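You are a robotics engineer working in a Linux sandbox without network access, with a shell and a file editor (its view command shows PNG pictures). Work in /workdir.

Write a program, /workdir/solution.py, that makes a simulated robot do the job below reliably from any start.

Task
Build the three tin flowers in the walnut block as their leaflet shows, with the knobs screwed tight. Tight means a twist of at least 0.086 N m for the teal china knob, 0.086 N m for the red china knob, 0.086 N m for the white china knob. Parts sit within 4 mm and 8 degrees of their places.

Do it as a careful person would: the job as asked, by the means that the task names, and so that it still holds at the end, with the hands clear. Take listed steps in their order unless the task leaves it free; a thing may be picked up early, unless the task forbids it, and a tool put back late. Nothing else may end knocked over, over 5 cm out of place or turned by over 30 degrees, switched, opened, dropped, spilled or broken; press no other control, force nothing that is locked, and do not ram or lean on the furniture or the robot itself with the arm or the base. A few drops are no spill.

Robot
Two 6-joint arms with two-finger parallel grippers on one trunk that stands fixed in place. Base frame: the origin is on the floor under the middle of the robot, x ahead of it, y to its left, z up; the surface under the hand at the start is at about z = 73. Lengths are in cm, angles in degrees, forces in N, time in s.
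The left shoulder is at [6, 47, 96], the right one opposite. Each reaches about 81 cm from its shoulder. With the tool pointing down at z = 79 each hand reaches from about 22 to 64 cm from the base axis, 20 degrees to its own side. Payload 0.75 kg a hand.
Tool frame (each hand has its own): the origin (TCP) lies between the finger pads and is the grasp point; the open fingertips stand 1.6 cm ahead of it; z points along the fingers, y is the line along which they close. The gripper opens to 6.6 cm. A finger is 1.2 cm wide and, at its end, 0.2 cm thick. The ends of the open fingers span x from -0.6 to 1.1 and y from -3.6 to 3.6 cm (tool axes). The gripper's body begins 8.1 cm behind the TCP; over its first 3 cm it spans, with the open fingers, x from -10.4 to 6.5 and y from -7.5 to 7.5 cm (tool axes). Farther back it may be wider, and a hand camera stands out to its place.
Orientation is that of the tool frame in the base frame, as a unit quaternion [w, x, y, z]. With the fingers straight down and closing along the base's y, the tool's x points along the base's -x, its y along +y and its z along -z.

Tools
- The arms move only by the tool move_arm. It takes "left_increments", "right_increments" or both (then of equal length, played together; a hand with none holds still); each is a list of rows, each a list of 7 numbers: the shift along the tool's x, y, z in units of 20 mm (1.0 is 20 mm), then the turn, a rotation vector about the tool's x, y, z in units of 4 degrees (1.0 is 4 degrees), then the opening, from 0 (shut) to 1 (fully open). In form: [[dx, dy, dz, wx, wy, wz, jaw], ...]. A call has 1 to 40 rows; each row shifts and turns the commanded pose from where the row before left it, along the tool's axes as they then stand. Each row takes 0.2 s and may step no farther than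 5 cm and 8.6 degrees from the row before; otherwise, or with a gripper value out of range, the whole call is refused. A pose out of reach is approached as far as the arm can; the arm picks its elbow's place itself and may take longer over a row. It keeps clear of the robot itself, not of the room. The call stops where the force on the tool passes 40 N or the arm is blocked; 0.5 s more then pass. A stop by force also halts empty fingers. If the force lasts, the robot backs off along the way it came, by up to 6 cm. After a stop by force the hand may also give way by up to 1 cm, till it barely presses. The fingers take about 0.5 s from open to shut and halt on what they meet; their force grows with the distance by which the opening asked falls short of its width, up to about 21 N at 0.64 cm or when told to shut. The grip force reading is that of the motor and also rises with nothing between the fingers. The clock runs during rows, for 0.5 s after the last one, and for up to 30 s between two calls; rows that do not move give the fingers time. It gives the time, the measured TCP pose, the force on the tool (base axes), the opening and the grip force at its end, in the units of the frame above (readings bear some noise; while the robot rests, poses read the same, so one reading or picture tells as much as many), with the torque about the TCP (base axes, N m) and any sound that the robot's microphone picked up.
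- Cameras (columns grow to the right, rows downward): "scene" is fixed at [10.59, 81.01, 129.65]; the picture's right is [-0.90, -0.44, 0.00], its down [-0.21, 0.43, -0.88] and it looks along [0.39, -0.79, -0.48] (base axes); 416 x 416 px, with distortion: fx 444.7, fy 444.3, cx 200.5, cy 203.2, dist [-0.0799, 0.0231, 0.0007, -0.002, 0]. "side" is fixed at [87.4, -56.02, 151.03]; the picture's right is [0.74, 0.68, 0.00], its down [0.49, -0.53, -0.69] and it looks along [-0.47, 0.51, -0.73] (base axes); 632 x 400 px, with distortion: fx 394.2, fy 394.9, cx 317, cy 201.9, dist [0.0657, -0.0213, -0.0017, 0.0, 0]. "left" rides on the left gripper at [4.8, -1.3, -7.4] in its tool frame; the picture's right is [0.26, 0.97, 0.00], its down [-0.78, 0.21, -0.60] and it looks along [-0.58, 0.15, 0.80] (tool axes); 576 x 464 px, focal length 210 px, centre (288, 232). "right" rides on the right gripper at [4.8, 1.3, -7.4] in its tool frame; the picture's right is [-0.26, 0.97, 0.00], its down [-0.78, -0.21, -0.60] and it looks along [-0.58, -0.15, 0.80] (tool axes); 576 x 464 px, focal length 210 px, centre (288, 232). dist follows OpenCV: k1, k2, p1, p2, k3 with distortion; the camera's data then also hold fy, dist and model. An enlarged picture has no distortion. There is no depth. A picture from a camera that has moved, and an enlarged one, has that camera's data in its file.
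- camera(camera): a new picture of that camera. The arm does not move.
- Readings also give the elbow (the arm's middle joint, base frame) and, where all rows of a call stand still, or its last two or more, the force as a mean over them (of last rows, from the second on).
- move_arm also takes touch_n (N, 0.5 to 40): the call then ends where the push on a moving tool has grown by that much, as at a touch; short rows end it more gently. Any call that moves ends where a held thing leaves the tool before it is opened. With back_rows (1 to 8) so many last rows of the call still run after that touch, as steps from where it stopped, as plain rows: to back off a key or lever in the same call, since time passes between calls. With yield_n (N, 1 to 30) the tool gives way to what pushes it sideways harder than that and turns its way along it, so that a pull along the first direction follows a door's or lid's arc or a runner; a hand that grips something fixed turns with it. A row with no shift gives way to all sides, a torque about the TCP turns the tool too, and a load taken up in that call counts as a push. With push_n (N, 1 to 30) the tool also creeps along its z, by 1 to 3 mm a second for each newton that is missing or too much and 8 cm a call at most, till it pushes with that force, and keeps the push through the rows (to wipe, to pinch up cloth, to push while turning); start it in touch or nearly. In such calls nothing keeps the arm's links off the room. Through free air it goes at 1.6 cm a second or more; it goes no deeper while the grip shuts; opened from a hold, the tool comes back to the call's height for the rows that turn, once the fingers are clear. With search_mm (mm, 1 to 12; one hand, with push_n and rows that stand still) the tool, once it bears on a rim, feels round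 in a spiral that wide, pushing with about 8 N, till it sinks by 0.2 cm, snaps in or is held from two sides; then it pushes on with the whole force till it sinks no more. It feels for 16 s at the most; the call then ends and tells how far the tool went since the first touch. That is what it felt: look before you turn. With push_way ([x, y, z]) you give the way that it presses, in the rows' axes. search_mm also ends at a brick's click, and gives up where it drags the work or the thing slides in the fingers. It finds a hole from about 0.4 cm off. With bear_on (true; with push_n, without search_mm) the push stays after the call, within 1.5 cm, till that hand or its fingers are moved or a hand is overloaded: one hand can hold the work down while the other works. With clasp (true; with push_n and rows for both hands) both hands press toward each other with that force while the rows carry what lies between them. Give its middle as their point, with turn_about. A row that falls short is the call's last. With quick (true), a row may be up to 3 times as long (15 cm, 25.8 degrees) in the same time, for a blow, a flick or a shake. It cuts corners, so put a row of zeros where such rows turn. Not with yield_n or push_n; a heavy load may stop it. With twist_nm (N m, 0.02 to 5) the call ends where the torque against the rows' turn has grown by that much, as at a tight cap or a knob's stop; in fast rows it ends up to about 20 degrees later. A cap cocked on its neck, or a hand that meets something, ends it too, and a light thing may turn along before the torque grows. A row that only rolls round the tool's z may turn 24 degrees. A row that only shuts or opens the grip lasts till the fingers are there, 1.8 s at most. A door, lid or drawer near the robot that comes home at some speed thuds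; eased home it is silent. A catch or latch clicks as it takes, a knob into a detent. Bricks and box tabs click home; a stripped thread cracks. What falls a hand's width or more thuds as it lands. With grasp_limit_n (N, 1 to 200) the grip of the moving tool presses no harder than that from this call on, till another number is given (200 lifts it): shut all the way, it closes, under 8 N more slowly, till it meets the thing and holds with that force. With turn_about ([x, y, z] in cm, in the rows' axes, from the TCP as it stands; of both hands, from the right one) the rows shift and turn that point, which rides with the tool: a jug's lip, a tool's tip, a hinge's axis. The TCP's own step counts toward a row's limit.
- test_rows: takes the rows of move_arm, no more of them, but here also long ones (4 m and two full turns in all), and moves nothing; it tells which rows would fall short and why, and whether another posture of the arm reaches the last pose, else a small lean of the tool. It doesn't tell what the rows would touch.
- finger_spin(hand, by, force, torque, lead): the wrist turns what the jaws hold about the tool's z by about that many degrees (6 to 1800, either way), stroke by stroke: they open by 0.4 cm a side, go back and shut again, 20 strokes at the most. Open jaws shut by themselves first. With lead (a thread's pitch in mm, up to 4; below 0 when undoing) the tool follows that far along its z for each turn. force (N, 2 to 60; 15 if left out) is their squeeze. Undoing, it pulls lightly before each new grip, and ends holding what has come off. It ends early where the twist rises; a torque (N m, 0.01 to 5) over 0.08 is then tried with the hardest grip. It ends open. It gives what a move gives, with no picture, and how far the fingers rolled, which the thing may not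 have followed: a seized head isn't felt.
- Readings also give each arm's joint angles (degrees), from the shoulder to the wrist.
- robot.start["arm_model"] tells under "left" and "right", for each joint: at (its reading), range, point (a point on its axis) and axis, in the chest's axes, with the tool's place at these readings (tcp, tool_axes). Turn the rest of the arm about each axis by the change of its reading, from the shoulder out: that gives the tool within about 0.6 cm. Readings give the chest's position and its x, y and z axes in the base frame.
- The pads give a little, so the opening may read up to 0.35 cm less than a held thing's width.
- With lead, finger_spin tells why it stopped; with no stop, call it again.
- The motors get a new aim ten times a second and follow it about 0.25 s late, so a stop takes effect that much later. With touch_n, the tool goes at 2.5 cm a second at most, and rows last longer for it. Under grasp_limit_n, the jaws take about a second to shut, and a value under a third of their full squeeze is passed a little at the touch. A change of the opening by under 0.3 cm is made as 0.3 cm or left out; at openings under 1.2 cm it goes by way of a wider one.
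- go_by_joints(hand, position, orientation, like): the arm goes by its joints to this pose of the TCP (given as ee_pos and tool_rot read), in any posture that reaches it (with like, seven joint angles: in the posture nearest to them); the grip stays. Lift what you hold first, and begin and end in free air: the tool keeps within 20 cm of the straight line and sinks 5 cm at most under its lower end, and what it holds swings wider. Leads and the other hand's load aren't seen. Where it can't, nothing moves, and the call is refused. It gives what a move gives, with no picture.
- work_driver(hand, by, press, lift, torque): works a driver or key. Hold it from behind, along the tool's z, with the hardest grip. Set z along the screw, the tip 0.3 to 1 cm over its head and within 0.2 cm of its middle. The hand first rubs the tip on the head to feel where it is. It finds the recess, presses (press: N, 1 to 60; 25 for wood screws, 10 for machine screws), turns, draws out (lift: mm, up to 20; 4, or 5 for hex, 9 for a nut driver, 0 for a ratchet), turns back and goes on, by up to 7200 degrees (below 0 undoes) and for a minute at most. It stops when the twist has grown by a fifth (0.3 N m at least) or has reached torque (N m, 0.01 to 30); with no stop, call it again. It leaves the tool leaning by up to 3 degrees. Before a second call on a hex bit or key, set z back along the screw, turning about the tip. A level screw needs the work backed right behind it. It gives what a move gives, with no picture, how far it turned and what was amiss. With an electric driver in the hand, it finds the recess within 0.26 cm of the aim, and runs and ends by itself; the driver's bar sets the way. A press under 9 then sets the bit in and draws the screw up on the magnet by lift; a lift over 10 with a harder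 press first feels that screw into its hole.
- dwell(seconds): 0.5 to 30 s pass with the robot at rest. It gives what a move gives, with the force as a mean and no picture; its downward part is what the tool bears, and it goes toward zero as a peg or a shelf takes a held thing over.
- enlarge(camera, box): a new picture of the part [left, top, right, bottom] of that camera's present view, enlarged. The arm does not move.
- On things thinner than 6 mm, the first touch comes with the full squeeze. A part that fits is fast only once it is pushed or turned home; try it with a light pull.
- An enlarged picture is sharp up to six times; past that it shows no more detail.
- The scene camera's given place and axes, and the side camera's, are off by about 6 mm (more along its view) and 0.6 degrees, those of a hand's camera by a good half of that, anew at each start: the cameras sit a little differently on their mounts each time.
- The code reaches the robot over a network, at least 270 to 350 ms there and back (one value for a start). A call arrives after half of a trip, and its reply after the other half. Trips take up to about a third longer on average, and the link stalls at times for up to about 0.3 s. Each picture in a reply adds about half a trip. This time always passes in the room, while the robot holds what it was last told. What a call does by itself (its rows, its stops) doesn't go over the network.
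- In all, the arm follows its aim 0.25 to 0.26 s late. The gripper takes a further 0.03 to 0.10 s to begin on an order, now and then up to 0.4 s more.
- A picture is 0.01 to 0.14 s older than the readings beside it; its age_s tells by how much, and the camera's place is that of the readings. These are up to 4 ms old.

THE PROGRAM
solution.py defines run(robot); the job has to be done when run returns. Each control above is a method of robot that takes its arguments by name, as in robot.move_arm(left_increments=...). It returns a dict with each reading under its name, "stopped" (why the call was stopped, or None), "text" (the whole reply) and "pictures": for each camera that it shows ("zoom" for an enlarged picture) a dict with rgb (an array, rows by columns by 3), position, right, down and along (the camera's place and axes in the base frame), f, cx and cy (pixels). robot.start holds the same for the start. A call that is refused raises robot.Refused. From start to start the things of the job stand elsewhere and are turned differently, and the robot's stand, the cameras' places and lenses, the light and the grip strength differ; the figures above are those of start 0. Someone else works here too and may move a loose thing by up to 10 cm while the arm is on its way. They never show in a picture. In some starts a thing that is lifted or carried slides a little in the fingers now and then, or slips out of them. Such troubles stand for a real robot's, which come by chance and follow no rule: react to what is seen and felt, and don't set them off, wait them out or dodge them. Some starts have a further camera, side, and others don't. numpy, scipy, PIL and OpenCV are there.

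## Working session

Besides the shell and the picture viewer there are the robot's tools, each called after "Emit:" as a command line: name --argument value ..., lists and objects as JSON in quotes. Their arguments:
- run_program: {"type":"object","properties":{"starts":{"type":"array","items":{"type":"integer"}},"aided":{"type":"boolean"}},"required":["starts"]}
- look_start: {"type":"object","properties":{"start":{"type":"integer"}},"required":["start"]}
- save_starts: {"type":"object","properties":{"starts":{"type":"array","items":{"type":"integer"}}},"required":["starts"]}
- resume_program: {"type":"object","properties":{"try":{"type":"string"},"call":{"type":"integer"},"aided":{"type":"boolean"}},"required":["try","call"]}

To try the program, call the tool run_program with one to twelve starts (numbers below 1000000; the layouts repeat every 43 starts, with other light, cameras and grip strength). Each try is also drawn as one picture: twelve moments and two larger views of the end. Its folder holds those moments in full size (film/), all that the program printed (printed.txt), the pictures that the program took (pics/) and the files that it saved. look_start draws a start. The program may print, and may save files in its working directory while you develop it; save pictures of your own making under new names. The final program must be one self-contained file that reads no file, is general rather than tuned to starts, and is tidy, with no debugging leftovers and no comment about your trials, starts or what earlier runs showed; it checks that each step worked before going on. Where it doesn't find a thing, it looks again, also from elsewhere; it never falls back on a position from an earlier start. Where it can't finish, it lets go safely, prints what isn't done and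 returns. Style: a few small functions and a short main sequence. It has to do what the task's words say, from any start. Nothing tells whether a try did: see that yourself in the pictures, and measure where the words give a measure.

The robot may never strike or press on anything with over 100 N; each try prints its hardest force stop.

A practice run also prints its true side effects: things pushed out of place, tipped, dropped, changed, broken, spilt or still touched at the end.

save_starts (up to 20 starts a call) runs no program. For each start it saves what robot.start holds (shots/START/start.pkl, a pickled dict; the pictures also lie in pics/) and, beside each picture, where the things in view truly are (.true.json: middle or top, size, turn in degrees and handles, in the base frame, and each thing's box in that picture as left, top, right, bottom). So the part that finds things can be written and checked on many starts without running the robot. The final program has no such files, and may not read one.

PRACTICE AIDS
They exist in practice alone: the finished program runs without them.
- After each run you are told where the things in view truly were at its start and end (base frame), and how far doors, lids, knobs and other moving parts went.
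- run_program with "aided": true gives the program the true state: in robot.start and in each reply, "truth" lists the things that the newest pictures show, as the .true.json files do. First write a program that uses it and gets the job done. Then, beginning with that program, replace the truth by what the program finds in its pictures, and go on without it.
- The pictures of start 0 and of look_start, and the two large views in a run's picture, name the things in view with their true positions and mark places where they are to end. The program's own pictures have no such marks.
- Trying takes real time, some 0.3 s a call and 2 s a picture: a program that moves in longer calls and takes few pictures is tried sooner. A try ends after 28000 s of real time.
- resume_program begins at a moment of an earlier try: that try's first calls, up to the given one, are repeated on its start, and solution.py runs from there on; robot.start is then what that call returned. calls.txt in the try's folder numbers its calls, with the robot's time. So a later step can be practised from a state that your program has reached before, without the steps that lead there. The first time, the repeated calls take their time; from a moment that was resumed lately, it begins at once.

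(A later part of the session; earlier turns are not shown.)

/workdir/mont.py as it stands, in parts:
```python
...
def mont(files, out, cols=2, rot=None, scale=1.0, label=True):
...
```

Emit:
run_program --starts '[3,9]'

```text
start 3: the program crashed; ended at 40 s after 33 calls; force stops 0; side effects: none; picture: runs/007_start3/film.png
truly, at the start (base frame, cm): walnut block middle [47.5, 0.0, 76.1], turned -90.0 degrees; middle stem middle [56.0, 31.0, 79.7], turned -90.0 degrees; leaf sleeve middle [43.0, 20.5, 75.3], turned 106.0 degrees; short green spindle middle [57.9, 36.3, 75.8], turned 104.0 degrees; copper tart tin middle [57.2, -20.4, 74.8], turned -151.0 degrees; dark pinion middle [35.9, -3.1, 74.8], turned -168.0 degrees; tall stem middle [56.0, 24.5, 81.3], turned -90.0 degrees; leaf sleeve middle [40.4, 33.7, 75.3], turned 157.0 degrees; long green spindle middle [33.3, 35.4, 77.4], turned -15.0 degrees; silver tart tin middle [56.7, -34.9, 74.8], turned -32.0 degrees; dark pinion middle [59.4, -11.1, 74.8], turned 89.0 degrees; short stem middle [56.0, 18.0, 78.1], turned -90.0 degrees; leaf sleeve middle [32.5, 11.6, 75.3], turned 33.0 degrees; brass tart tin middle [46.5, -36.5, 74.8], turned -95.0 degrees; dark pinion middle [38.5, -36.1, 74.8], turned 104.0 degrees; teal china knob middle [28.9, -10.9, 75.3], turned 10.0 degrees
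truly, at the end (base frame, cm): walnut block middle [47.5, 0.0, 76.1], turned -90.0 degrees; middle stem middle [56.0, 31.0, 79.7], turned -90.0 degrees; leaf sleeve middle [43.0, 20.5, 75.3], turned 106.0 degrees; short green spindle middle [57.9, 36.3, 75.8], turned 104.0 degrees; copper tart tin middle [57.2, -20.4, 74.8], turned -151.0 degrees; dark pinion middle [35.9, -3.1, 74.8], turned -168.0 degrees; tall stem middle [56.0, 24.5, 81.3], turned -90.0 degrees; leaf sleeve middle [40.4, 33.7, 75.3], turned 157.0 degrees; long green spindle middle [33.3, 35.4, 77.4], turned -15.0 degrees; silver tart tin middle [56.7, -34.9, 74.8], turned -32.0 degrees; dark pinion middle [59.4, -11.1, 74.8], turned 89.0 degrees; short stem middle [56.0, 18.0, 78.1], turned -90.0 degrees; leaf sleeve middle [32.5, 11.6, 75.3], turned 33.0 degrees; brass tart tin middle [46.5, -36.5, 74.8], turned -95.0 degrees; dark pinion middle [38.5, -36.1, 74.8], turned 104.0 degrees; teal china knob middle [28.9, -10.9, 75.3], turned 10.0 degrees
== hold 1 relax 0
Traceback (most recent call last):
  File "solution.py", line 19, in run
    r=both(robot,arms,[a.plan(t,hold=hold,relax=relax) for a,t in zip(arms,T)])
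  File "<string>", line 65, in both
Refused: row 1 steps farther than a row can; nothing moved

start 9: the program crashed; ended at 40 s after 33 calls; force stops 0; side effects: none; picture: runs/007_start9/film.png
truly, at the start (base frame, cm): walnut block middle [47.5, 0.0, 76.1], turned -90.0 degrees; middle stem middle [56.0, 31.0, 79.7], turned -90.0 degrees; leaf sleeve middle [29.9, 10.5, 75.3], turned 70.0 degrees; short green spindle middle [67.7, 28.9, 73.9], turned -81.0 degrees; copper tart tin middle [30.8, -28.9, 74.8], turned 87.0 degrees; dark pinion middle [32.4, -0.6, 74.8], turned -58.0 degrees; tall stem middle [56.0, 24.5, 81.3], turned -90.0 degrees; leaf sleeve middle [47.7, 24.3, 75.3], turned 45.0 degrees; long green spindle middle [56.6, 6.7, 77.4], turned -75.0 degrees; silver tart tin middle [47.3, -40.8, 73.6], turned 34.0 degrees; dark pinion middle [63.4, -31.1, 73.6], turned 137.0 degrees; short stem middle [56.0, 18.0, 78.1], turned -90.0 degrees; leaf sleeve middle [41.3, 34.2, 75.3], turned -68.0 degrees; brass tart tin middle [40.6, -18.1, 74.8], turned 122.0 degrees; dark pinion middle [39.1, -8.9, 74.8], turned -83.0 degrees; teal china knob middle [55.5, -3.8, 75.3], turned 174.0 degrees
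truly, at the end (base frame, cm): walnut block middle [47.5, 0.0, 76.1], turned -90.0 degrees; middle stem middle [56.0, 31.0, 79.7], turned -90.0 degrees; leaf sleeve middle [29.9, 10.5, 75.3], turned 70.0 degrees; short green spindle middle [67.7, 28.9, 73.9], turned -81.0 degrees; copper tart tin middle [30.8, -28.9, 74.8], turned 87.0 degrees; dark pinion middle [32.4, -0.6, 74.8], turned -58.0 degrees; tall stem middle [56.0, 24.5, 81.3], turned -90.0 degrees; leaf sleeve middle [47.7, 24.3, 75.3], turned 45.0 degrees; long green spindle middle [56.6, 6.7, 77.4], turned -75.0 degrees; silver tart tin middle [47.3, -40.8, 73.6], turned 34.0 degrees; dark pinion middle [63.4, -31.1, 73.6], turned 137.0 degrees; short stem middle [56.0, 18.0, 78.1], turned -90.0 degrees; leaf sleeve middle [41.3, 34.2, 75.3], turned -68.0 degrees; brass tart tin middle [40.6, -18.1, 74.8], turned 122.0 degrees; dark pinion middle [39.1, -8.9, 74.8], turned -83.0 degrees; teal china knob middle [55.5, -3.8, 75.3], turned 174.0 degrees
== hold 1 relax 0
Traceback (most recent call last):
  File "solution.py", line 19, in run
    r=both(robot,arms,[a.plan(t,hold=hold,relax=relax) for a,t in zip(arms,T)])
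  File "<string>", line 65, in both
Refused: row 1 steps farther than a row can; nothing moved
```

```bash
cd /workdir; cat runs/007_start3/printed.txt | head -50
```

```text
== hold 1 relax 0
Traceback (most recent call last):
  File "solution.py", line 19, in run
    r=both(robot,arms,[a.plan(t,hold=hold,relax=relax) for a,t in zip(arms,T)])
  File "<string>", line 65, in both
Refused: row 1 steps farther than a row can; nothing moved
```

```bash
cd /workdir && ls -la . src tmp runs && cat solution.py
```

```text
.:
total 56
drwxr-xr-x  9 agent agent 4096 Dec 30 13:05 .
drwxr-xr-x 22 root  root  4096 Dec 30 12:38 ..
drwxr-xr-x  2 agent agent 4096 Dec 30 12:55 __pycache__
-rw-r--r--  1 agent agent 3574 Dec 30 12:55 lib0.py
-rw-r--r--  1 agent agent  852 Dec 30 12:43 mont.py
drwxr-xr-x  2 agent agent 4096 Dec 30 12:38 pics
drwxr-xr-x  9 agent agent 4096 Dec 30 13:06 runs
drwxr-xr-x 30 agent agent 4096 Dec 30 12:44 shots
-rw-r--r--  1 agent agent 1703 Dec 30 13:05 solution.py
drwxr-xr-x  2 agent agent 4096 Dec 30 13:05 src
drwxr-xr-x  3 agent agent 4096 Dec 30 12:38 start0
drwxr-xr-x  2 agent agent 4096 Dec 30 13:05 tmp
-rw-r--r--  1 agent agent  898 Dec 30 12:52 vis0.py

runs:
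total 36
drwxr-xr-x 9 agent agent 4096 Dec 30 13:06 .
drwxr-xr-x 9 agent agent 4096 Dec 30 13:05 ..
drwxr-xr-x 4 agent agent 4096 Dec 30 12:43 002_start0
drwxr-xr-x 4 agent agent 4096 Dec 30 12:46 004_start3
drwxr-xr-x 4 agent agent 4096 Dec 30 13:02 005_start2
drwxr-xr-x 4 agent agent 4096 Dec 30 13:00 005_start3
drwxr-xr-x 4 agent agent 4096 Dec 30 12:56 006_start3
drwxr-xr-x 4 agent agent 4096 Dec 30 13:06 007_start3
drwxr-xr-x 4 agent agent 4096 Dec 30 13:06 007_start9

src:
total 12
drwxr-xr-x 2 agent agent 4096 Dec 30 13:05 .
drwxr-xr-x 9 agent agent 4096 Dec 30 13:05 ..
-rw-r--r-- 1 agent agent 1742 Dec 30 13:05 a_base.py

tmp:
total 7560
drwxr-xr-x 2 agent agent    4096 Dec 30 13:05 .
drwxr-xr-x 9 agent agent    4096 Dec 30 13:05 ..
-rw-r--r-- 1 agent agent 1998201 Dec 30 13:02 a.png
-rw-r--r-- 1 agent agent     387 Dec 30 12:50 an1.py
-rw-r--r-- 1 agent agent    1188 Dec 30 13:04 an2.py
-rw-r--r-- 1 agent agent    3413 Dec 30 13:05 armtest.py
-rw-r--r-- 1 agent agent 2644289 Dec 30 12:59 b.png
-rw-r--r-- 1 agent agent 3055648 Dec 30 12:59 c.png
-rw-r--r-- 1 agent agent    1210 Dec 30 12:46 camerr.py
-rw-r--r-- 1 agent agent    1809 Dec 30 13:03 ext.py
-rw-r--r-- 1 agent agent    5984 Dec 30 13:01 fitpose.py
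exec(open('/workdir/tmp/armtest.py').read())
np.set_printoptions(precision=2,suppress=True,linewidth=200)
SURVEY=[(30,15,104,0,0),(42,17,102,-40,-10),(47,22,100,10,5),(45,36,102,0,-10),(30,40,104,30,-15),(37,30,94,-80,10),(34,22,95,80,-10),(40,32,103,-150,-5),(44,14,92,-30,20),(27,24,96,-20,-22)]
def run(robot):
    arms=[Arm(robot,'left'),Arm(robot,'right')];log=[];rng=np.random.default_rng(0)
    def P(s,x,y,z,h,l): return frame([x,s*y,z],pointing(s*h,l))
    for a,s in zip(arms,(1,-1)): a.jump(P(s,*SURVEY[0]))
    for v in SURVEY:
        r=both(robot,arms,[a.rows([a.aim]*0+[a.ik(T,a.aim) for T in between(a.fk(a.aim),P(s,*v))])+[[0]*6+[1]]*2 for a,s in zip(arms,(1,-1))])
        if r['stopped']: print(r['stopped'])
        for a in arms: log.append(dict(side=a.side,q=a.q,r=dict(r),pic=robot.camera(camera=a.side)['pictures'][a.side]))
    pickle.dump(dict(start=dict(robot.start),log=log),open('survey.pkl','wb'))
    for hold,relax in((1,0),(2,.6),(3,1.)):
      print('== hold',hold,'relax',relax)
      for i in range(7):
        T=[P(s,rng.uniform(32,40),rng.uniform(12,20),rng.uniform(88,94),rng.uniform(-40,40),0) for s in(1,-1)]
        out=[[],[]]
        for k in range(4):
            r=both(robot,arms,[a.plan(t,hold=hold,relax=relax) for a,t in zip(arms,T)])
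            for a,t,o in zip(arms,T,out):
                a.learn(.4 if k==0 else .7);o.append(a.fk(a.q)[:3,3]-t[:3,3])
            if k==1 and i<2: print('   dq',arms[0].q-arms[0].goal,arms[0].way)
        r=robot.dwell(seconds=2)
        for a,t,o in zip(arms,T,out): a.read(r);o.append(a.fk(a.q)[:3,3]-t[:3,3])
        print(*[np.linalg.norm(o,axis=1) for o in out])
      print(arms[0].lead,arms[1].lead,sep='\n')
```

```bash
cd /workdir && cat src/a_base.py tmp/armtest.py vis0.py mont.py
```

```text
import cv2
import numpy as np
from scipy import ndimage
from scipy.spatial.transform import Rotation

UP = np.array([0.0, 0.0, 1.0])


# ---------------------------------------------------------------- geometry

def turn(vector):
    """Rotation matrix of a rotation vector given in degrees."""
    return cv2.Rodrigues(np.radians(np.asarray(vector, float)))[0]


def turn_of(matrix):
    return np.degrees(Rotation.from_matrix(matrix).as_rotvec())


def frame(position=(0, 0, 0), rotation=np.eye(3)):
    pose = np.eye(4)
    pose[:3, :3], pose[:3, 3] = rotation, position
    return pose


def inverse(pose):
    return frame(-pose[:3, :3].T @ pose[:3, 3], pose[:3, :3].T)


def apply(pose, points):
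    return np.asarray(points) @ pose[:3, :3].T + pose[:3, 3]


def shifted(pose, shift):
    return frame(pose[:3, 3] + shift, pose[:3, :3])


def yawed(angle):
    return turn([0, 0, angle])


def pointing(heading, lean=0.0):
    """Tool orientation: fingers down, then leant toward the heading, with the camera behind them."""
    return yawed(heading) @ turn([0, 180 - lean, 0])


def heading_of(vector):
    return np.degrees(np.arctan2(vector[1], vector[0]))


def wrap(angle, period=360.0):
    return (angle + period / 2) % period - period / 2


def unit(vector):
    return vector / (np.linalg.norm(vector, axis=-1, keepdims=True) + 1e-12)


def between(start, end, step=3.0, angle=7.0):
    """Evenly spaced poses after start, up to end."""
    shift, twist = end[:3, 3] - start[:3, 3], turn_of(start[:3, :3].T @ end[:3, :3])
    count = int(max(np.linalg.norm(shift) / step, np.linalg.norm(twist) / angle)) + 1
    return [frame(start[:3, 3] + shift * s, start[:3, :3] @ turn(twist * s)) for s in np.arange(1, count + 1) / count]
exec(open('/workdir/src/a_base.py').read())
import pickle
JOINTS=[0,1,3,4,5,6]
class Arm:
    def __init__(self, robot, side):
        self.robot, self.side = robot, side
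        m = robot.start["arm_model"][side]
        chest = np.array(robot.start["chest position"])
        self.zero = np.array(m["at"])[JOINTS]
        self.points = np.array(m["point"])[JOINTS] + chest
        self.axes = unit(np.array(m["axis"])[JOINTS])
        self.home = frame(m["tcp"] + chest, Rotation.from_matrix(np.transpose(m["tool_axes"])).as_matrix())
        self.offset=np.zeros(6); self.jaw=1.0
        self.lead=np.array([[-.15,-1.35,-.42,-.12,-.2,-.15],[.2,.65,.42,.12,.2,.15]])
        self.read(robot.start)
    def chain(self,q):
        pose, P, A = np.eye(4), [], []
        for p,a,d in zip(self.points,self.axes,q-self.zero):
            P.append(apply(pose,p));A.append(pose[:3,:3]@a)
            R=turn(a*d);pose=pose@frame(p-R@p,R)
        pose=pose@self.home;A=np.array(A)
        return pose,np.r_[np.radians(np.cross(A,pose[:3,3]-np.array(P))).T,A.T]
    def fk(self,q): return self.chain(q)[0]
    def ik(self,T,q):
        q=np.array(q,float)
        for _ in range(40):
            F,J=self.chain(q);e=np.r_[T[:3,3]-F[:3,3],turn_of(T[:3,:3]@F[:3,:3].T)]
            if np.abs(e).max()<1e-4: break
            d=np.linalg.solve(J.T@J+1e-5*np.eye(6),J.T@e);q+=d/max(1,np.abs(d).max()/15)
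        return q
    def read(self,r):
        self.r=r;s=self.side
        q=np.array(r[s+'_joint angles'])[JOINTS];F,J=self.chain(q);w,x,y,z=r[s+'_tool_rot']
        e=np.r_[r[s+'_ee_pos']-F[:3,3],turn_of(Rotation.from_quat([x,y,z,w]).as_matrix()@F[:3,:3].T)]
        W=np.array([.012]*3+[.05]*3)**-2
        self.q=q+np.linalg.solve(J.T@(W[:,None]*J)+np.eye(6)/.035**2,J.T@(W*e))
    def jump(self,T):
        q=self.ik(T,self.q)
        x,y,z,w=Rotation.from_matrix(T[:3,:3]).as_quat()
        r=self.robot.go_by_joints(hand=self.side,position=T[:3,3].tolist(),orientation=[w,x,y,z],like=np.insert(q,2,0).tolist())
        self.aim=q;self.read(r);self.way=np.zeros(6)
    def sag(self,q):
        return np.array([0,-.035*(np.linalg.norm((self.fk(q)[:3,3]-self.points[0])[:2])-45),0,0,0,0])
    def rows(self,aims):
        out=[];A=self.fk(self.aim)
        for q in aims:
            B=self.fk(q);D=inverse(A)@B;out.append([*(D[:3,3]/2),*(turn_of(D[:3,:3])/4),self.jaw]);A=B
        self.aim=aims[-1]
        return np.array(out).tolist()
    def leads(self,way): return np.where(way>0,self.lead[1],np.where(way<0,self.lead[0],self.lead.mean(0)))
    def plan(self,T,step=3.,hold=1,relax=0.,tol=.03):
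        q=self.q;aims=[];last=self.q.copy();way=np.zeros(6)
        for P in between(self.fk(self.q),T,step,5.5):
            q=self.ik(P,q);m=np.abs(q-last)>tol;way[m]=np.sign(q-last)[m];last[m]=q[m]
            aims.append(q+self.sag(q)+self.leads(way))
        self.goal,self.way,self.q0=q,way,self.q
        aims+=[aims[-1]]*hold
        if relax: aims.append(q+self.sag(q)+(1-relax)*self.leads(way)+relax*self.lead.mean(0))
        return self.rows(aims)
    def learn(self,gain):
        for j in np.flatnonzero(self.way):
            self.lead[int(self.way[j]>0),j]+=gain*np.clip(self.goal[j]-self.q[j],-.4,.4)
def both(robot,arms,rows):
    n=max(map(len,rows))
    r=robot.move_arm(**{a.side+'_increments':x+[[0]*6+[a.jaw]]*(n-len(x)) for a,x in zip(arms,rows)})
    for a in arms: a.read(r)
    return r
from lib0 import *
import cv2
from scipy.optimize import least_squares
from scipy import ndimage as ndi
def campose(p): 
    return pose(p['position'],Ro.from_matrix(np.stack([p['right'],p['down'],p['along']],1)).as_matrix())
def proj(p,X,T=None):
    T=campose(p) if T is None else T
    q=(np.asarray(X)-T[:3,3])@T[:3,:3]
    x=q[...,:2]/np.maximum(q[...,2:],1e-3)
    if 'dist' in p:
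        k1,k2,p1,p2,k3=p['dist'];a,b=x[...,0],x[...,1];r=a*a+b*b;g=1+k1*r+k2*r*r+k3*r**3
        x=np.stack([a*g+2*p1*a*b+p2*(r+2*a*a),b*g+p1*(r+2*b*b)+2*p2*a*b],-1)
    return x*[p['f'],p.get('fy',p['f'])]+[p['cx'],p['cy']]
def ortho(p,z,x0,x1,y0,y1,s=8,T=None):
    xs=np.arange(x1,x0,-1/s);ys=np.arange(y1,y0,-1/s)
    X=np.stack([*np.meshgrid(xs,ys,indexing='ij'),np.full((len(xs),len(ys)),z)],-1)
    u=proj(p,X,T).astype(np.float32)
    return cv2.remap(p['rgb'],u[...,0]-.5,u[...,1]-.5,cv2.INTER_LINEAR)
import sys
from PIL import Image, ImageDraw
def mont(files, out, cols=2, rot=None, scale=1.0, label=True):
    ims=[Image.open(f).convert('RGB') if isinstance(f,str) else Image.fromarray(f) for f in files]
    if rot: ims=[im.rotate(r,expand=True) for im,r in zip(ims,rot)]
    if scale!=1: ims=[im.resize((int(im.width*scale),int(im.height*scale)),Image.LANCZOS) for im in ims]
    w=max(i.width for i in ims);h=max(i.height for i in ims)
    rows=(len(ims)+cols-1)//cols
    M=Image.new('RGB',(w*cols,h*rows))
    for k,i in enumerate(ims):
        if label and isinstance(files[k],str):
            ImageDraw.Draw(i).text((3,3),'/'.join(files[k].split('/')[-3:])[-40:],fill=(255,255,0))
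        M.paste(i,((k%cols)*w,(k//cols)*h))
    M.save(out)
if __name__=='__main__':
    mont(sys.argv[4:],sys.argv[1],int(sys.argv[2]),scale=float(sys.argv[3]))
```

```bash
cd /workdir && cat tmp/fitpose.py lib0.py
```

```text
import sys; sys.path.insert(0,'/workdir')
from vis0 import *
import json
from mont import mont
run=sys.argv[1];s=int(run.split('start')[1])%43
D=pickle.load(open(run+'/log.pkl','rb'))
tr=json.load(open(f'shots/{s}/pics/000_scene.true.json'))['things']
blk=[t for t in tr if t['name']=='walnut block'][0];tall=[t for t in tr if t['name']=='tall stem'][0]
K={h:Kin(D['start'],h) for h in('left','right')}
V=[]
for e in D['log']:
    for h in('left','right'):
        if h in e['pics']:
            p=e['pics'][h];V.append(dict(h=h,p=p,q=joints(e['r'],h),T=campose(p),tool=read(e['r'],h),qc=K[h].ik(e['cmd'][h],joints(e['r'],h)),r=e['r']))
def finger_mask(h):
    return ndi.binary_dilation(np.median([v['p']['rgb'].max(2) for v in V if v['h']==h],0)<75,iterations=5)
FM={h:finger_mask(h) for h in K}
def rect(cx,cy,yaw,a,b,z,step=1.0,inset=0.4):
    c=np.array([[a,b],[-a,b],[-a,-b],[a,-b]]);X=[];Tn=[]
    R=rv([0,0,yaw])
    for i in range(4):
        A,B=c[i],c[(i+1)%4];L=np.linalg.norm(B-A);t=np.linspace(inset/L,1-inset/L,step[i%2])
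        X.append(np.c_[A+(B-A)*t[:,None],0*t]@R.T+[cx,cy,z]);Tn.append(np.tile(R@np.r_[(B-A)/L,0],(len(t),1)))
    return np.concatenate(X),np.concatenate(Tn)
myaw=np.radians(tall['yaw']+90)
mc=np.array(tall['centre'])+rv([0,0,myaw])@[-12,-24.5,0]
S0=np.array([mc[0],mc[1],myaw,16.5,36.7, blk['centre'][0],blk['centre'][1],np.radians(blk['yaw']),10.8,3.8, -20.6,52,48.5,-70,0.63,11.2,4.2])
def scene(S):
    parts=[rect(*S[:5],74.2,(30,60)),rect(*S[5:10],78.0,(24,10))]
    c=rv([0,0,S[2]])@[(S[10]+S[11])/2,(S[12]+S[13])/2,0]
    parts.append(rect(S[0]+c[0],S[1]+c[1],S[2],(S[11]-S[10])/2,(S[12]-S[13])/2,73.0,(30,40)))
    for k in(-1,0,1): parts.append(rect(S[5]+7.2*k*np.cos(S[7]),S[6]+7.2*k*np.sin(S[7]),S[7],S[14],S[14],78.0,(2,2),0.35))
    parts.append(rect(*S[5:8],S[15],S[16],74.2,(24,10)))
    return np.concatenate([p[0] for p in parts]),np.concatenate([p[1] for p in parts]),np.concatenate([[i]*len(p[0]) for i,p in enumerate(parts)])
def search(v,T,S,w):
    X,Tn,lab=scene(S);p=v['p'];u=proj(p,X,T);d=proj(p,X+Tn*.01,T)-u;d/=np.linalg.norm(d,axis=1)[:,None]+1e-12
    n=np.c_[d[:,1],-d[:,0]]
    inn=proj(p,X+np.cross([0,0,1],Tn)*.01,T)-u;n*=-np.sign((inn*n).sum(1))[:,None]   # outward
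    z=(X-T[:3,3])@T[:3,2]
    ok=(z>3)&(u[:,0]>4)&(u[:,0]<572)&(u[:,1]>4)&(u[:,1]<460)
    ok[ok]=~FM[v['h']][u[ok,1].astype(int),u[ok,0].astype(int)]
    out=-np.cross([0,0,1],Tn);side=((T[:3,3]-X)*out).sum(1)/(T[2,3]-X[:,2])
    ok&=np.where(lab==1,side<-.2,np.where(lab==6,side>.02,True))
    ok&=np.where((lab>=3)&(lab<6),side>0.05,True)
    if w>6: ok&=(lab<3)|(lab==6)
    lab=np.where(lab==6,1,lab)
    idx=np.flatnonzero(ok)
    if not len(idx): return idx,u[:0],n[:0]
    t=np.arange(-w-3,w+3.01,.5);P=(u[idx,None]+n[idx,None]*t[None,:,None]-.5).astype('f4')
    im=p['rgb'].astype('f4');pr=cv2.remap(im,P[...,0],P[...,1],cv2.INTER_LINEAR,borderMode=cv2.BORDER_REPLICATE)
    g=np.linalg.norm(ndi.gaussian_filter1d(pr,1.2,axis=1,order=1),axis=2)
    a=np.roll(pr,5,1);b=np.roll(pr,-5,1)
    blue=lambda c:np.log((c[...,2]+5)/(c[...,1]+5));red=lambda c:np.log((c[...,0]+5)/(c[...,1]+5));grn=lambda c:-blue(c)-red(c)
    L=lab[idx,None]
    good=np.where(L==0,(blue(a)>-0.01)&(red(a)<-.02)&(blue(a)-blue(b)>.07),np.where(L==1,(red(a)>.0)&(a.sum(2)<.8*b.sum(2))&(blue(b)>-.01)&(red(b)<-0.02),np.where(L==2,(grn(a)>.12)&(grn(a)-grn(b)>.10)&(red(a)<-.08),(b.sum(2)>2*a.sum(2))&(red(b)>.08))))
    g=g*good;g[:,:6]=0;g[:,-6:]=0
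    k=g.argmax(1).clip(1,len(t)-2);r=np.arange(len(k));g0,g1,g2=g[r,k-1],g[r,k],g[r,k+1]
    m=(g1>1.5)&(g0>0)&(g2>0);off=t[k]+.25*(g0-g2)/(g0-2*g1+g2-1e-9)
    return idx[m],(u[idx]+n[idx]*off[:,None])[m],n[idx][m]
def tweak(T,x): return T@pose(x[3:],rv(x[:3]))
def truetool(v,c):
    return K[v['h']].fk(v['q']+c[:6])@np.linalg.inv(K[v['h']].fk(v['q']))
def camT(v,C):
    c=C[:12] if v['h']=='left' else C[12:]
    return tweak(truetool(v,c)@v['T'],c[6:])
C=np.zeros(24);S=S0.copy()
sigC=np.tile([3]*6+[.008]*3+[.4]*3,2);sigS=np.array([2,2,.02,1,1,.02,.02,.003,.02,.02,3,9,3,9,.1,.1,.1])
for w in(25,16,16,10,10,6,4,3):
    M=[search(v,camT(v,C),S,w) for v in V]
    def res(x):
        X=scene(x[24:])[0]
        return np.concatenate([((proj(v['p'],X[m[0]],camT(v,x[:24]))-m[1])*m[2]).sum(1) for v,m in zip(V,M)]+[x[:24]/sigC,(x[24:]-S0)/sigS])
    r=least_squares(res,np.r_[C,S],loss='cauchy',f_scale=w/4,max_nfev=6,x_scale=np.r_[sigC,sigS]);C,S=r.x[:24],r.x[24:]
    print(w,len(r.fun),'med',np.median(np.abs(r.fun)))
print('L',C[:6],np.degrees(C[6:9]),C[9:12]);print('R',C[12:18],np.degrees(C[18:21]),C[21:]);print(S)
# free pose per picture
for v in V: v['Tt']=camT(v,C)
for it,w in enumerate((8,5,3,2,2)):
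    for v in V:
        m=search(v,v['Tt'],S,w);v['m']=m;X=scene(S)[0][m[0]];T0=camT(v,C)
        f=lambda x:np.r_[((proj(v['p'],X,tweak(T0,x))-m[1])*m[2]).sum(1),x[:3]/.1,x[3:]/3]
        r=least_squares(f,v.get('x',np.zeros(6)),loss='cauchy',f_scale=w/6);v['x']=r.x;v['Tt']=tweak(T0,r.x);v['rms']=np.median(np.abs(r.fun));v['H']=r.jac.T@r.jac
    r=least_squares(lambda s:np.concatenate([((proj(v['p'],X[v['m'][0]],v['Tt'])-v['m'][1])*v['m'][2]).sum(1) for X in[scene(s)[0]] for v in V]+[(s-S0)/sigS]),S,loss='cauchy',f_scale=.5,max_nfev=5);S=r.x
print(S)
for v in V[:30]:
    sd=np.sqrt(np.diag(np.linalg.inv(v['H'])))*.3
    print(v['h'][0],len(v['m'][0]),'%.2f'%v['rms'],'drot',np.degrees(v['x'][:3]),'dpos',v['x'][3:],'sd',np.degrees(sd[:3].max()).round(2),sd[3:].max().round(2))
pickle.dump(dict(V=[{k:(x if k!='p' else {a:b for a,b in x.items() if a!='rgb'}) for k,x in v.items()} for v in V],S=S,C=C,X=scene(S)[0],start={'arm_model':D['start']['arm_model']}),open(run+'/fit.pkl','wb'))
ims=[]
for v in V[:6]:
    im=v['p']['rgb'].copy()
    for a in proj(v['p'],scene(S)[0],v['Tt']):
        if np.abs(a).max()<1e4: cv2.circle(im,(int(a[0]),int(a[1])),1,(255,0,0),-1)
    for a in v['m'][1]: cv2.circle(im,(int(a[0]),int(a[1])),1,(255,255,0),-1)
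    ims.append(im)
mont(ims,'tmp/a.png',3)
import numpy as np, pickle, time
from scipy.spatial.transform import Rotation as Ro
np.set_printoptions(precision=2,suppress=True,linewidth=200)
def pose(p,R):
    T=np.eye(4);T[:3,:3]=R;T[:3,3]=p;return T
def qR(q): return Ro.from_quat([q[1],q[2],q[3],q[0]]).as_matrix()
def rv(v): return Ro.from_rotvec(v).as_matrix()
def logR(R): return Ro.from_matrix(R).as_rotvec()
DOWN=np.diag([-1.,1,-1])
def down(yaw=0,pitch=0,roll=0):
    return rv([0,0,np.radians(yaw)])@DOWN@rv([0,np.radians(pitch),0])@rv([np.radians(roll),0,0])
def read(r,h): return pose(r[h+'_ee_pos'],qR(r[h+'_tool_rot']))
J=[0,1,3,4,5,6]
def joints(r,h): return np.array(r[h+'_joint angles'])[J]
class Kin:
    def __init__(s,start,h):
        m=start['arm_model'][h]
        s.q0=np.array(m['at'])[J];s.pt=np.array(m['point'])[J]+[0,0,96];s.ax=np.array(m['axis'])[J]
        s.ax/=np.linalg.norm(s.ax,axis=1)[:,None]
        s.T0=pose(np.array(m['tcp'])+[0,0,96],Ro.from_matrix(np.array(m['tool_axes']).T).as_matrix())
    def chain(s,q):
        T=np.eye(4);P=[];A=[]
        for i in range(6):
            P.append(T[:3,:3]@s.pt[i]+T[:3,3]);A.append(T[:3,:3]@s.ax[i])
            R=rv(s.ax[i]*np.radians(q[i]-s.q0[i]));T=T@pose(s.pt[i]-R@s.pt[i],R)
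        return T@s.T0,np.array(P),np.array(A)
    def fk(s,q): return s.chain(q)[0]
    def ik(s,T,q):
        q=np.array(q,float)
        for _ in range(50):
            F,P,A=s.chain(q)
            e=np.r_[T[:3,3]-F[:3,3],logR(T[:3,:3]@F[:3,:3].T)*20]
            if np.abs(e).max()<1e-5: break
            Jm=np.r_[np.cross(A,F[:3,3]-P).T,A.T*20]
            d=np.degrees(np.linalg.solve(Jm.T@Jm+1e-3*np.eye(6),Jm.T@e))
            q+=d/max(1,np.abs(d).max()/20)
        return q
def rows_between(A,B,jaw,n=None,step=3.0,turn=7.0):
    d=B[:3,3]-A[:3,3];w=logR(A[:3,:3].T@B[:3,:3])
    if n is None: n=max(1,int(np.ceil(max(np.linalg.norm(d)/step,np.degrees(np.linalg.norm(w))/turn))))
    rows=[]
    for i in range(n):
        R=A[:3,:3]@rv(w*i/n)
        rows.append([*(R.T@d/n/2),*(np.degrees(w)/n/4),jaw])
    return [[float(x) for x in r] for r in rows]
class Rig:
    def __init__(s,robot):
        s.robot=robot;s.r=robot.start;s.cmd={h:read(s.r,h) for h in('left','right')};s.log=[];s.jaw={'left':1,'right':1}
    def go(s,step=3.0,hold=0,kw={},**T):
        n=max(len(rows_between(s.cmd[h],T[h],1,step=step)) for h in T)
        rows={h+'_increments':rows_between(s.cmd[h],T[h],s.jaw[h],n)+[[0]*6+[s.jaw[h]]]*hold for h in T}
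        s.r=s.robot.move_arm(**rows,**kw)
        for h in T: s.cmd[h]=T[h].copy()
        s.note()
        return s.r
    def note(s):
        s.log.append(dict(cmd={h:s.cmd[h].copy() for h in s.cmd},r={k:v for k,v in s.r.items() if k!='pictures'},pics={}))
    def dwell(s,t):
        s.r=s.robot.dwell(seconds=t);s.note()
    def snap(s,h,box=None,name=None):
        p=s.robot.camera(camera=h)['pictures'][h] if box is None else s.robot.enlarge(camera=h,box=box)['pictures']['zoom']
        s.log[-1]['pics'][name or h]=p
        return p
    def save(s,f='log.pkl'):
        pickle.dump(dict(start=dict(s.robot.start),log=s.log),open(f,'wb'))
def tool(az=0,tilt=0,spin=0):
    return rv([0,0,np.radians(az)])@DOWN@rv([0,-np.radians(tilt),0])@rv([0,0,np.radians(spin)])
def zoom_at(g,h,X,half,name):
    p=g.snap(h,name=name+'_full')
    q=(np.array(X)-p['position'])@np.stack([p['right'],p['down'],p['along']],1)
    u=q[:2]/q[2]*p['f']+[p['cx'],p['cy']];w=max(48,half/q[2]*p['f']);hh=w*464/576
    u=np.clip(u,[w,hh],[576-w,464-hh])
    return g.snap(h,[int(u[0]-w),int(u[1]-hh),int(u[0]+w),int(u[1]+hh)],name)
```

View /workdir/start0/pics/000_scene.png

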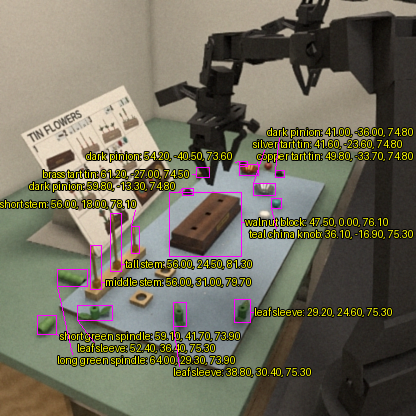

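```bash
cd /workdir && cat > tmp/v1.py <<'E'
import sys; sys.path.insert(0,'/workdir')
import pickle
from mont import mont
D=pickle.load(open('runs/007_start3/survey.pkl','rb'))
ims=[e['pic']['rgb'] for e in D['log'] if e['side']=='left']
mont(ims+[D['start']['pictures']['side']['rgb'],D['start']['pictures']['scene']['rgb']],'tmp/a.png',4,scale=0.85)
D=pickle.load(open('runs/006_start3/log.pkl','rb'))
print([(i,list(e['pics'])) for i,e in enumerate(D['log'])])
E
python3 tmp/v1.py; cat shots/3/pics/000_scene.true.json | head -80
```

```text
[(0, ['left', 'l0', 'l1', 'l2', 'l3', 'l4', 'l5', 'l6', 'l7', 'l8']), (1, ['right', 'r0', 'r1', 'r2', 'r3', 'r4', 'r5', 'r6', 'r7', 'r8']), (2, ['grip0_full', 'grip0', 'tip0_full', 'tip0', 'left']), (3, ['grip1_full', 'grip1', 'tip1_full', 'tip1', 'left']), (4, ['grip2_full', 'grip2', 'tip2_full', 'tip2', 'left']), (5, ['grip3_full', 'grip3', 'tip3_full', 'tip3', 'left']), (6, ['grip4_full', 'grip4', 'tip4_full', 'tip4', 'left']), (7, ['grip5_full', 'grip5', 'tip5_full', 'tip5', 'left']), (8, []), (9, []), (10, ['left']), (11, ['left']), (12, []), (13, [])]
{"time_s": 0.0, "things": [{"name": "walnut block", "centre": [47.5, 0.0, 76.1], "size": [22.4, 8.4, 3.8], "yaw": -90.0, "tilt": 0, "foot_top_z": [74.2, 78.0], "box": [152, 232, 194, 269]}, {"name": "middle stem", "centre": [56.0, 31.0, 79.7], "size": [1.2, 1.2, 11.0], "yaw": -90.0, "tilt": 0, "foot_top_z": [74.2, 85.2], "box": [111, 244, 119, 291]}, {"name": "leaf sleeve", "centre": [43.0, 20.5, 75.3], "size": [6.3, 1.6, 2.2], "yaw": 106.0, "tilt": 0, "foot_top_z": [74.2, 76.4], "box": [180, 271, 190, 284]}, {"name": "short green spindle", "centre": [57.9, 36.3, 75.8], "size": [1.9, 1.9, 3.2], "yaw": 104.0, "tilt": 0, "foot_top_z": [74.2, 77.4], "box": [94, 290, 105, 309]}, {"name":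 "copper tart tin", "centre": [57.2, -20.4, 74.8], "size": [5.6, 5.6, 1.3], "yaw": -151.0, "tilt": 0, "foot_top_z": [74.2, 75.5], "box": [139, 230, 158, 238]}, {"name": "dark pinion", "centre": [35.9, -3.1, 74.8], "size": [2.7, 2.7, 1.2], "yaw": -168.0, "tilt": 0, "foot_top_z": [74.2, 75.4], "box": [214, 249, 225, 255]}, {"name": "tall stem", "centre": [56.0, 24.5, 81.3], "size": [1.2, 1.2, 14.3], "yaw": -90.0, "tilt": 0, "foot_top_z": [74.2, 88.4], "box": [118, 221, 125, 280]}, {"name": "leaf sleeve", "centre": [40.4, 33.7, 75.3], "size": [6.3, 1.6, 2.2], "yaw": 157.0, "tilt": 0, "foot_top_z": [74.2, 76.4], "box": [179, 293, 208, 307]}, {"name": "long green spindle", "centre": [33.3, 35.4, 77.4], "size": [1.9, 1.9, 6.4], "yaw": -15.0, "tilt": 0, "foot_top_z": [74.2, 80.6], "box": [225, 276, 236, 311]}, {"name": "silver tart tin", "centre": [56.7, -34.9, 74.8], "size": [5.6, 5.6, 1.3], "yaw": -32.0, "tilt": 0, "foot_top_z": [74.2, 75.5], "box": [148, 220, 166, 226]}, {"name": "dark pinion", "centre": [59.4, -11.1, 74.8], "size": [2.7, 2.7, 1.2], "yaw": 89.0, "tilt": 0, "foot_top_z": [74.2, 75.4], "box": [131, 239, 140, 245]}, {"name": "short stem", "centre": [56.0, 18.0, 78.1], "size": [1.2, 1.2, 7.8], "yaw": -90.0, "tilt": 0, "foot_top_z": [74.2, 82.0], "box": [125, 243, 131, 271]}, {"name": "leaf sleeve", "centre": [32.5, 11.6, 75.3], "size": [6.3, 1.6, 2.2], "yaw": 33.0, "tilt": 0, "foot_top_z": [74.2, 76.4], "box": [222, 261, 245, 272]}, {"name": "brass tart tin", "centre": [46.5, -36.5, 74.8], "size": [5.6, 5.6, 1.3], "yaw": -95.0, "tilt": 0, "foot_top_z": [74.2, 75.5], "box": [180, 219, 198, 226]}, {"name": "dark pinion", "centre": [38.5, -36.1, 74.8], "size": [2.7, 2.7, 1.2], "yaw": 104.0, "tilt": 0, "foot_top_z": [74.2, 75.4], "box": [209, 221, 218, 226]}, {"name":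 "teal china knob", "centre": [28.9, -10.9, 75.3], "size": [2.6, 2.6, 2.2], "yaw": 10.0, "tilt": 0, "foot_top_z": [74.2, 76.4], "box": [242, 238, 251, 247]}]}
```

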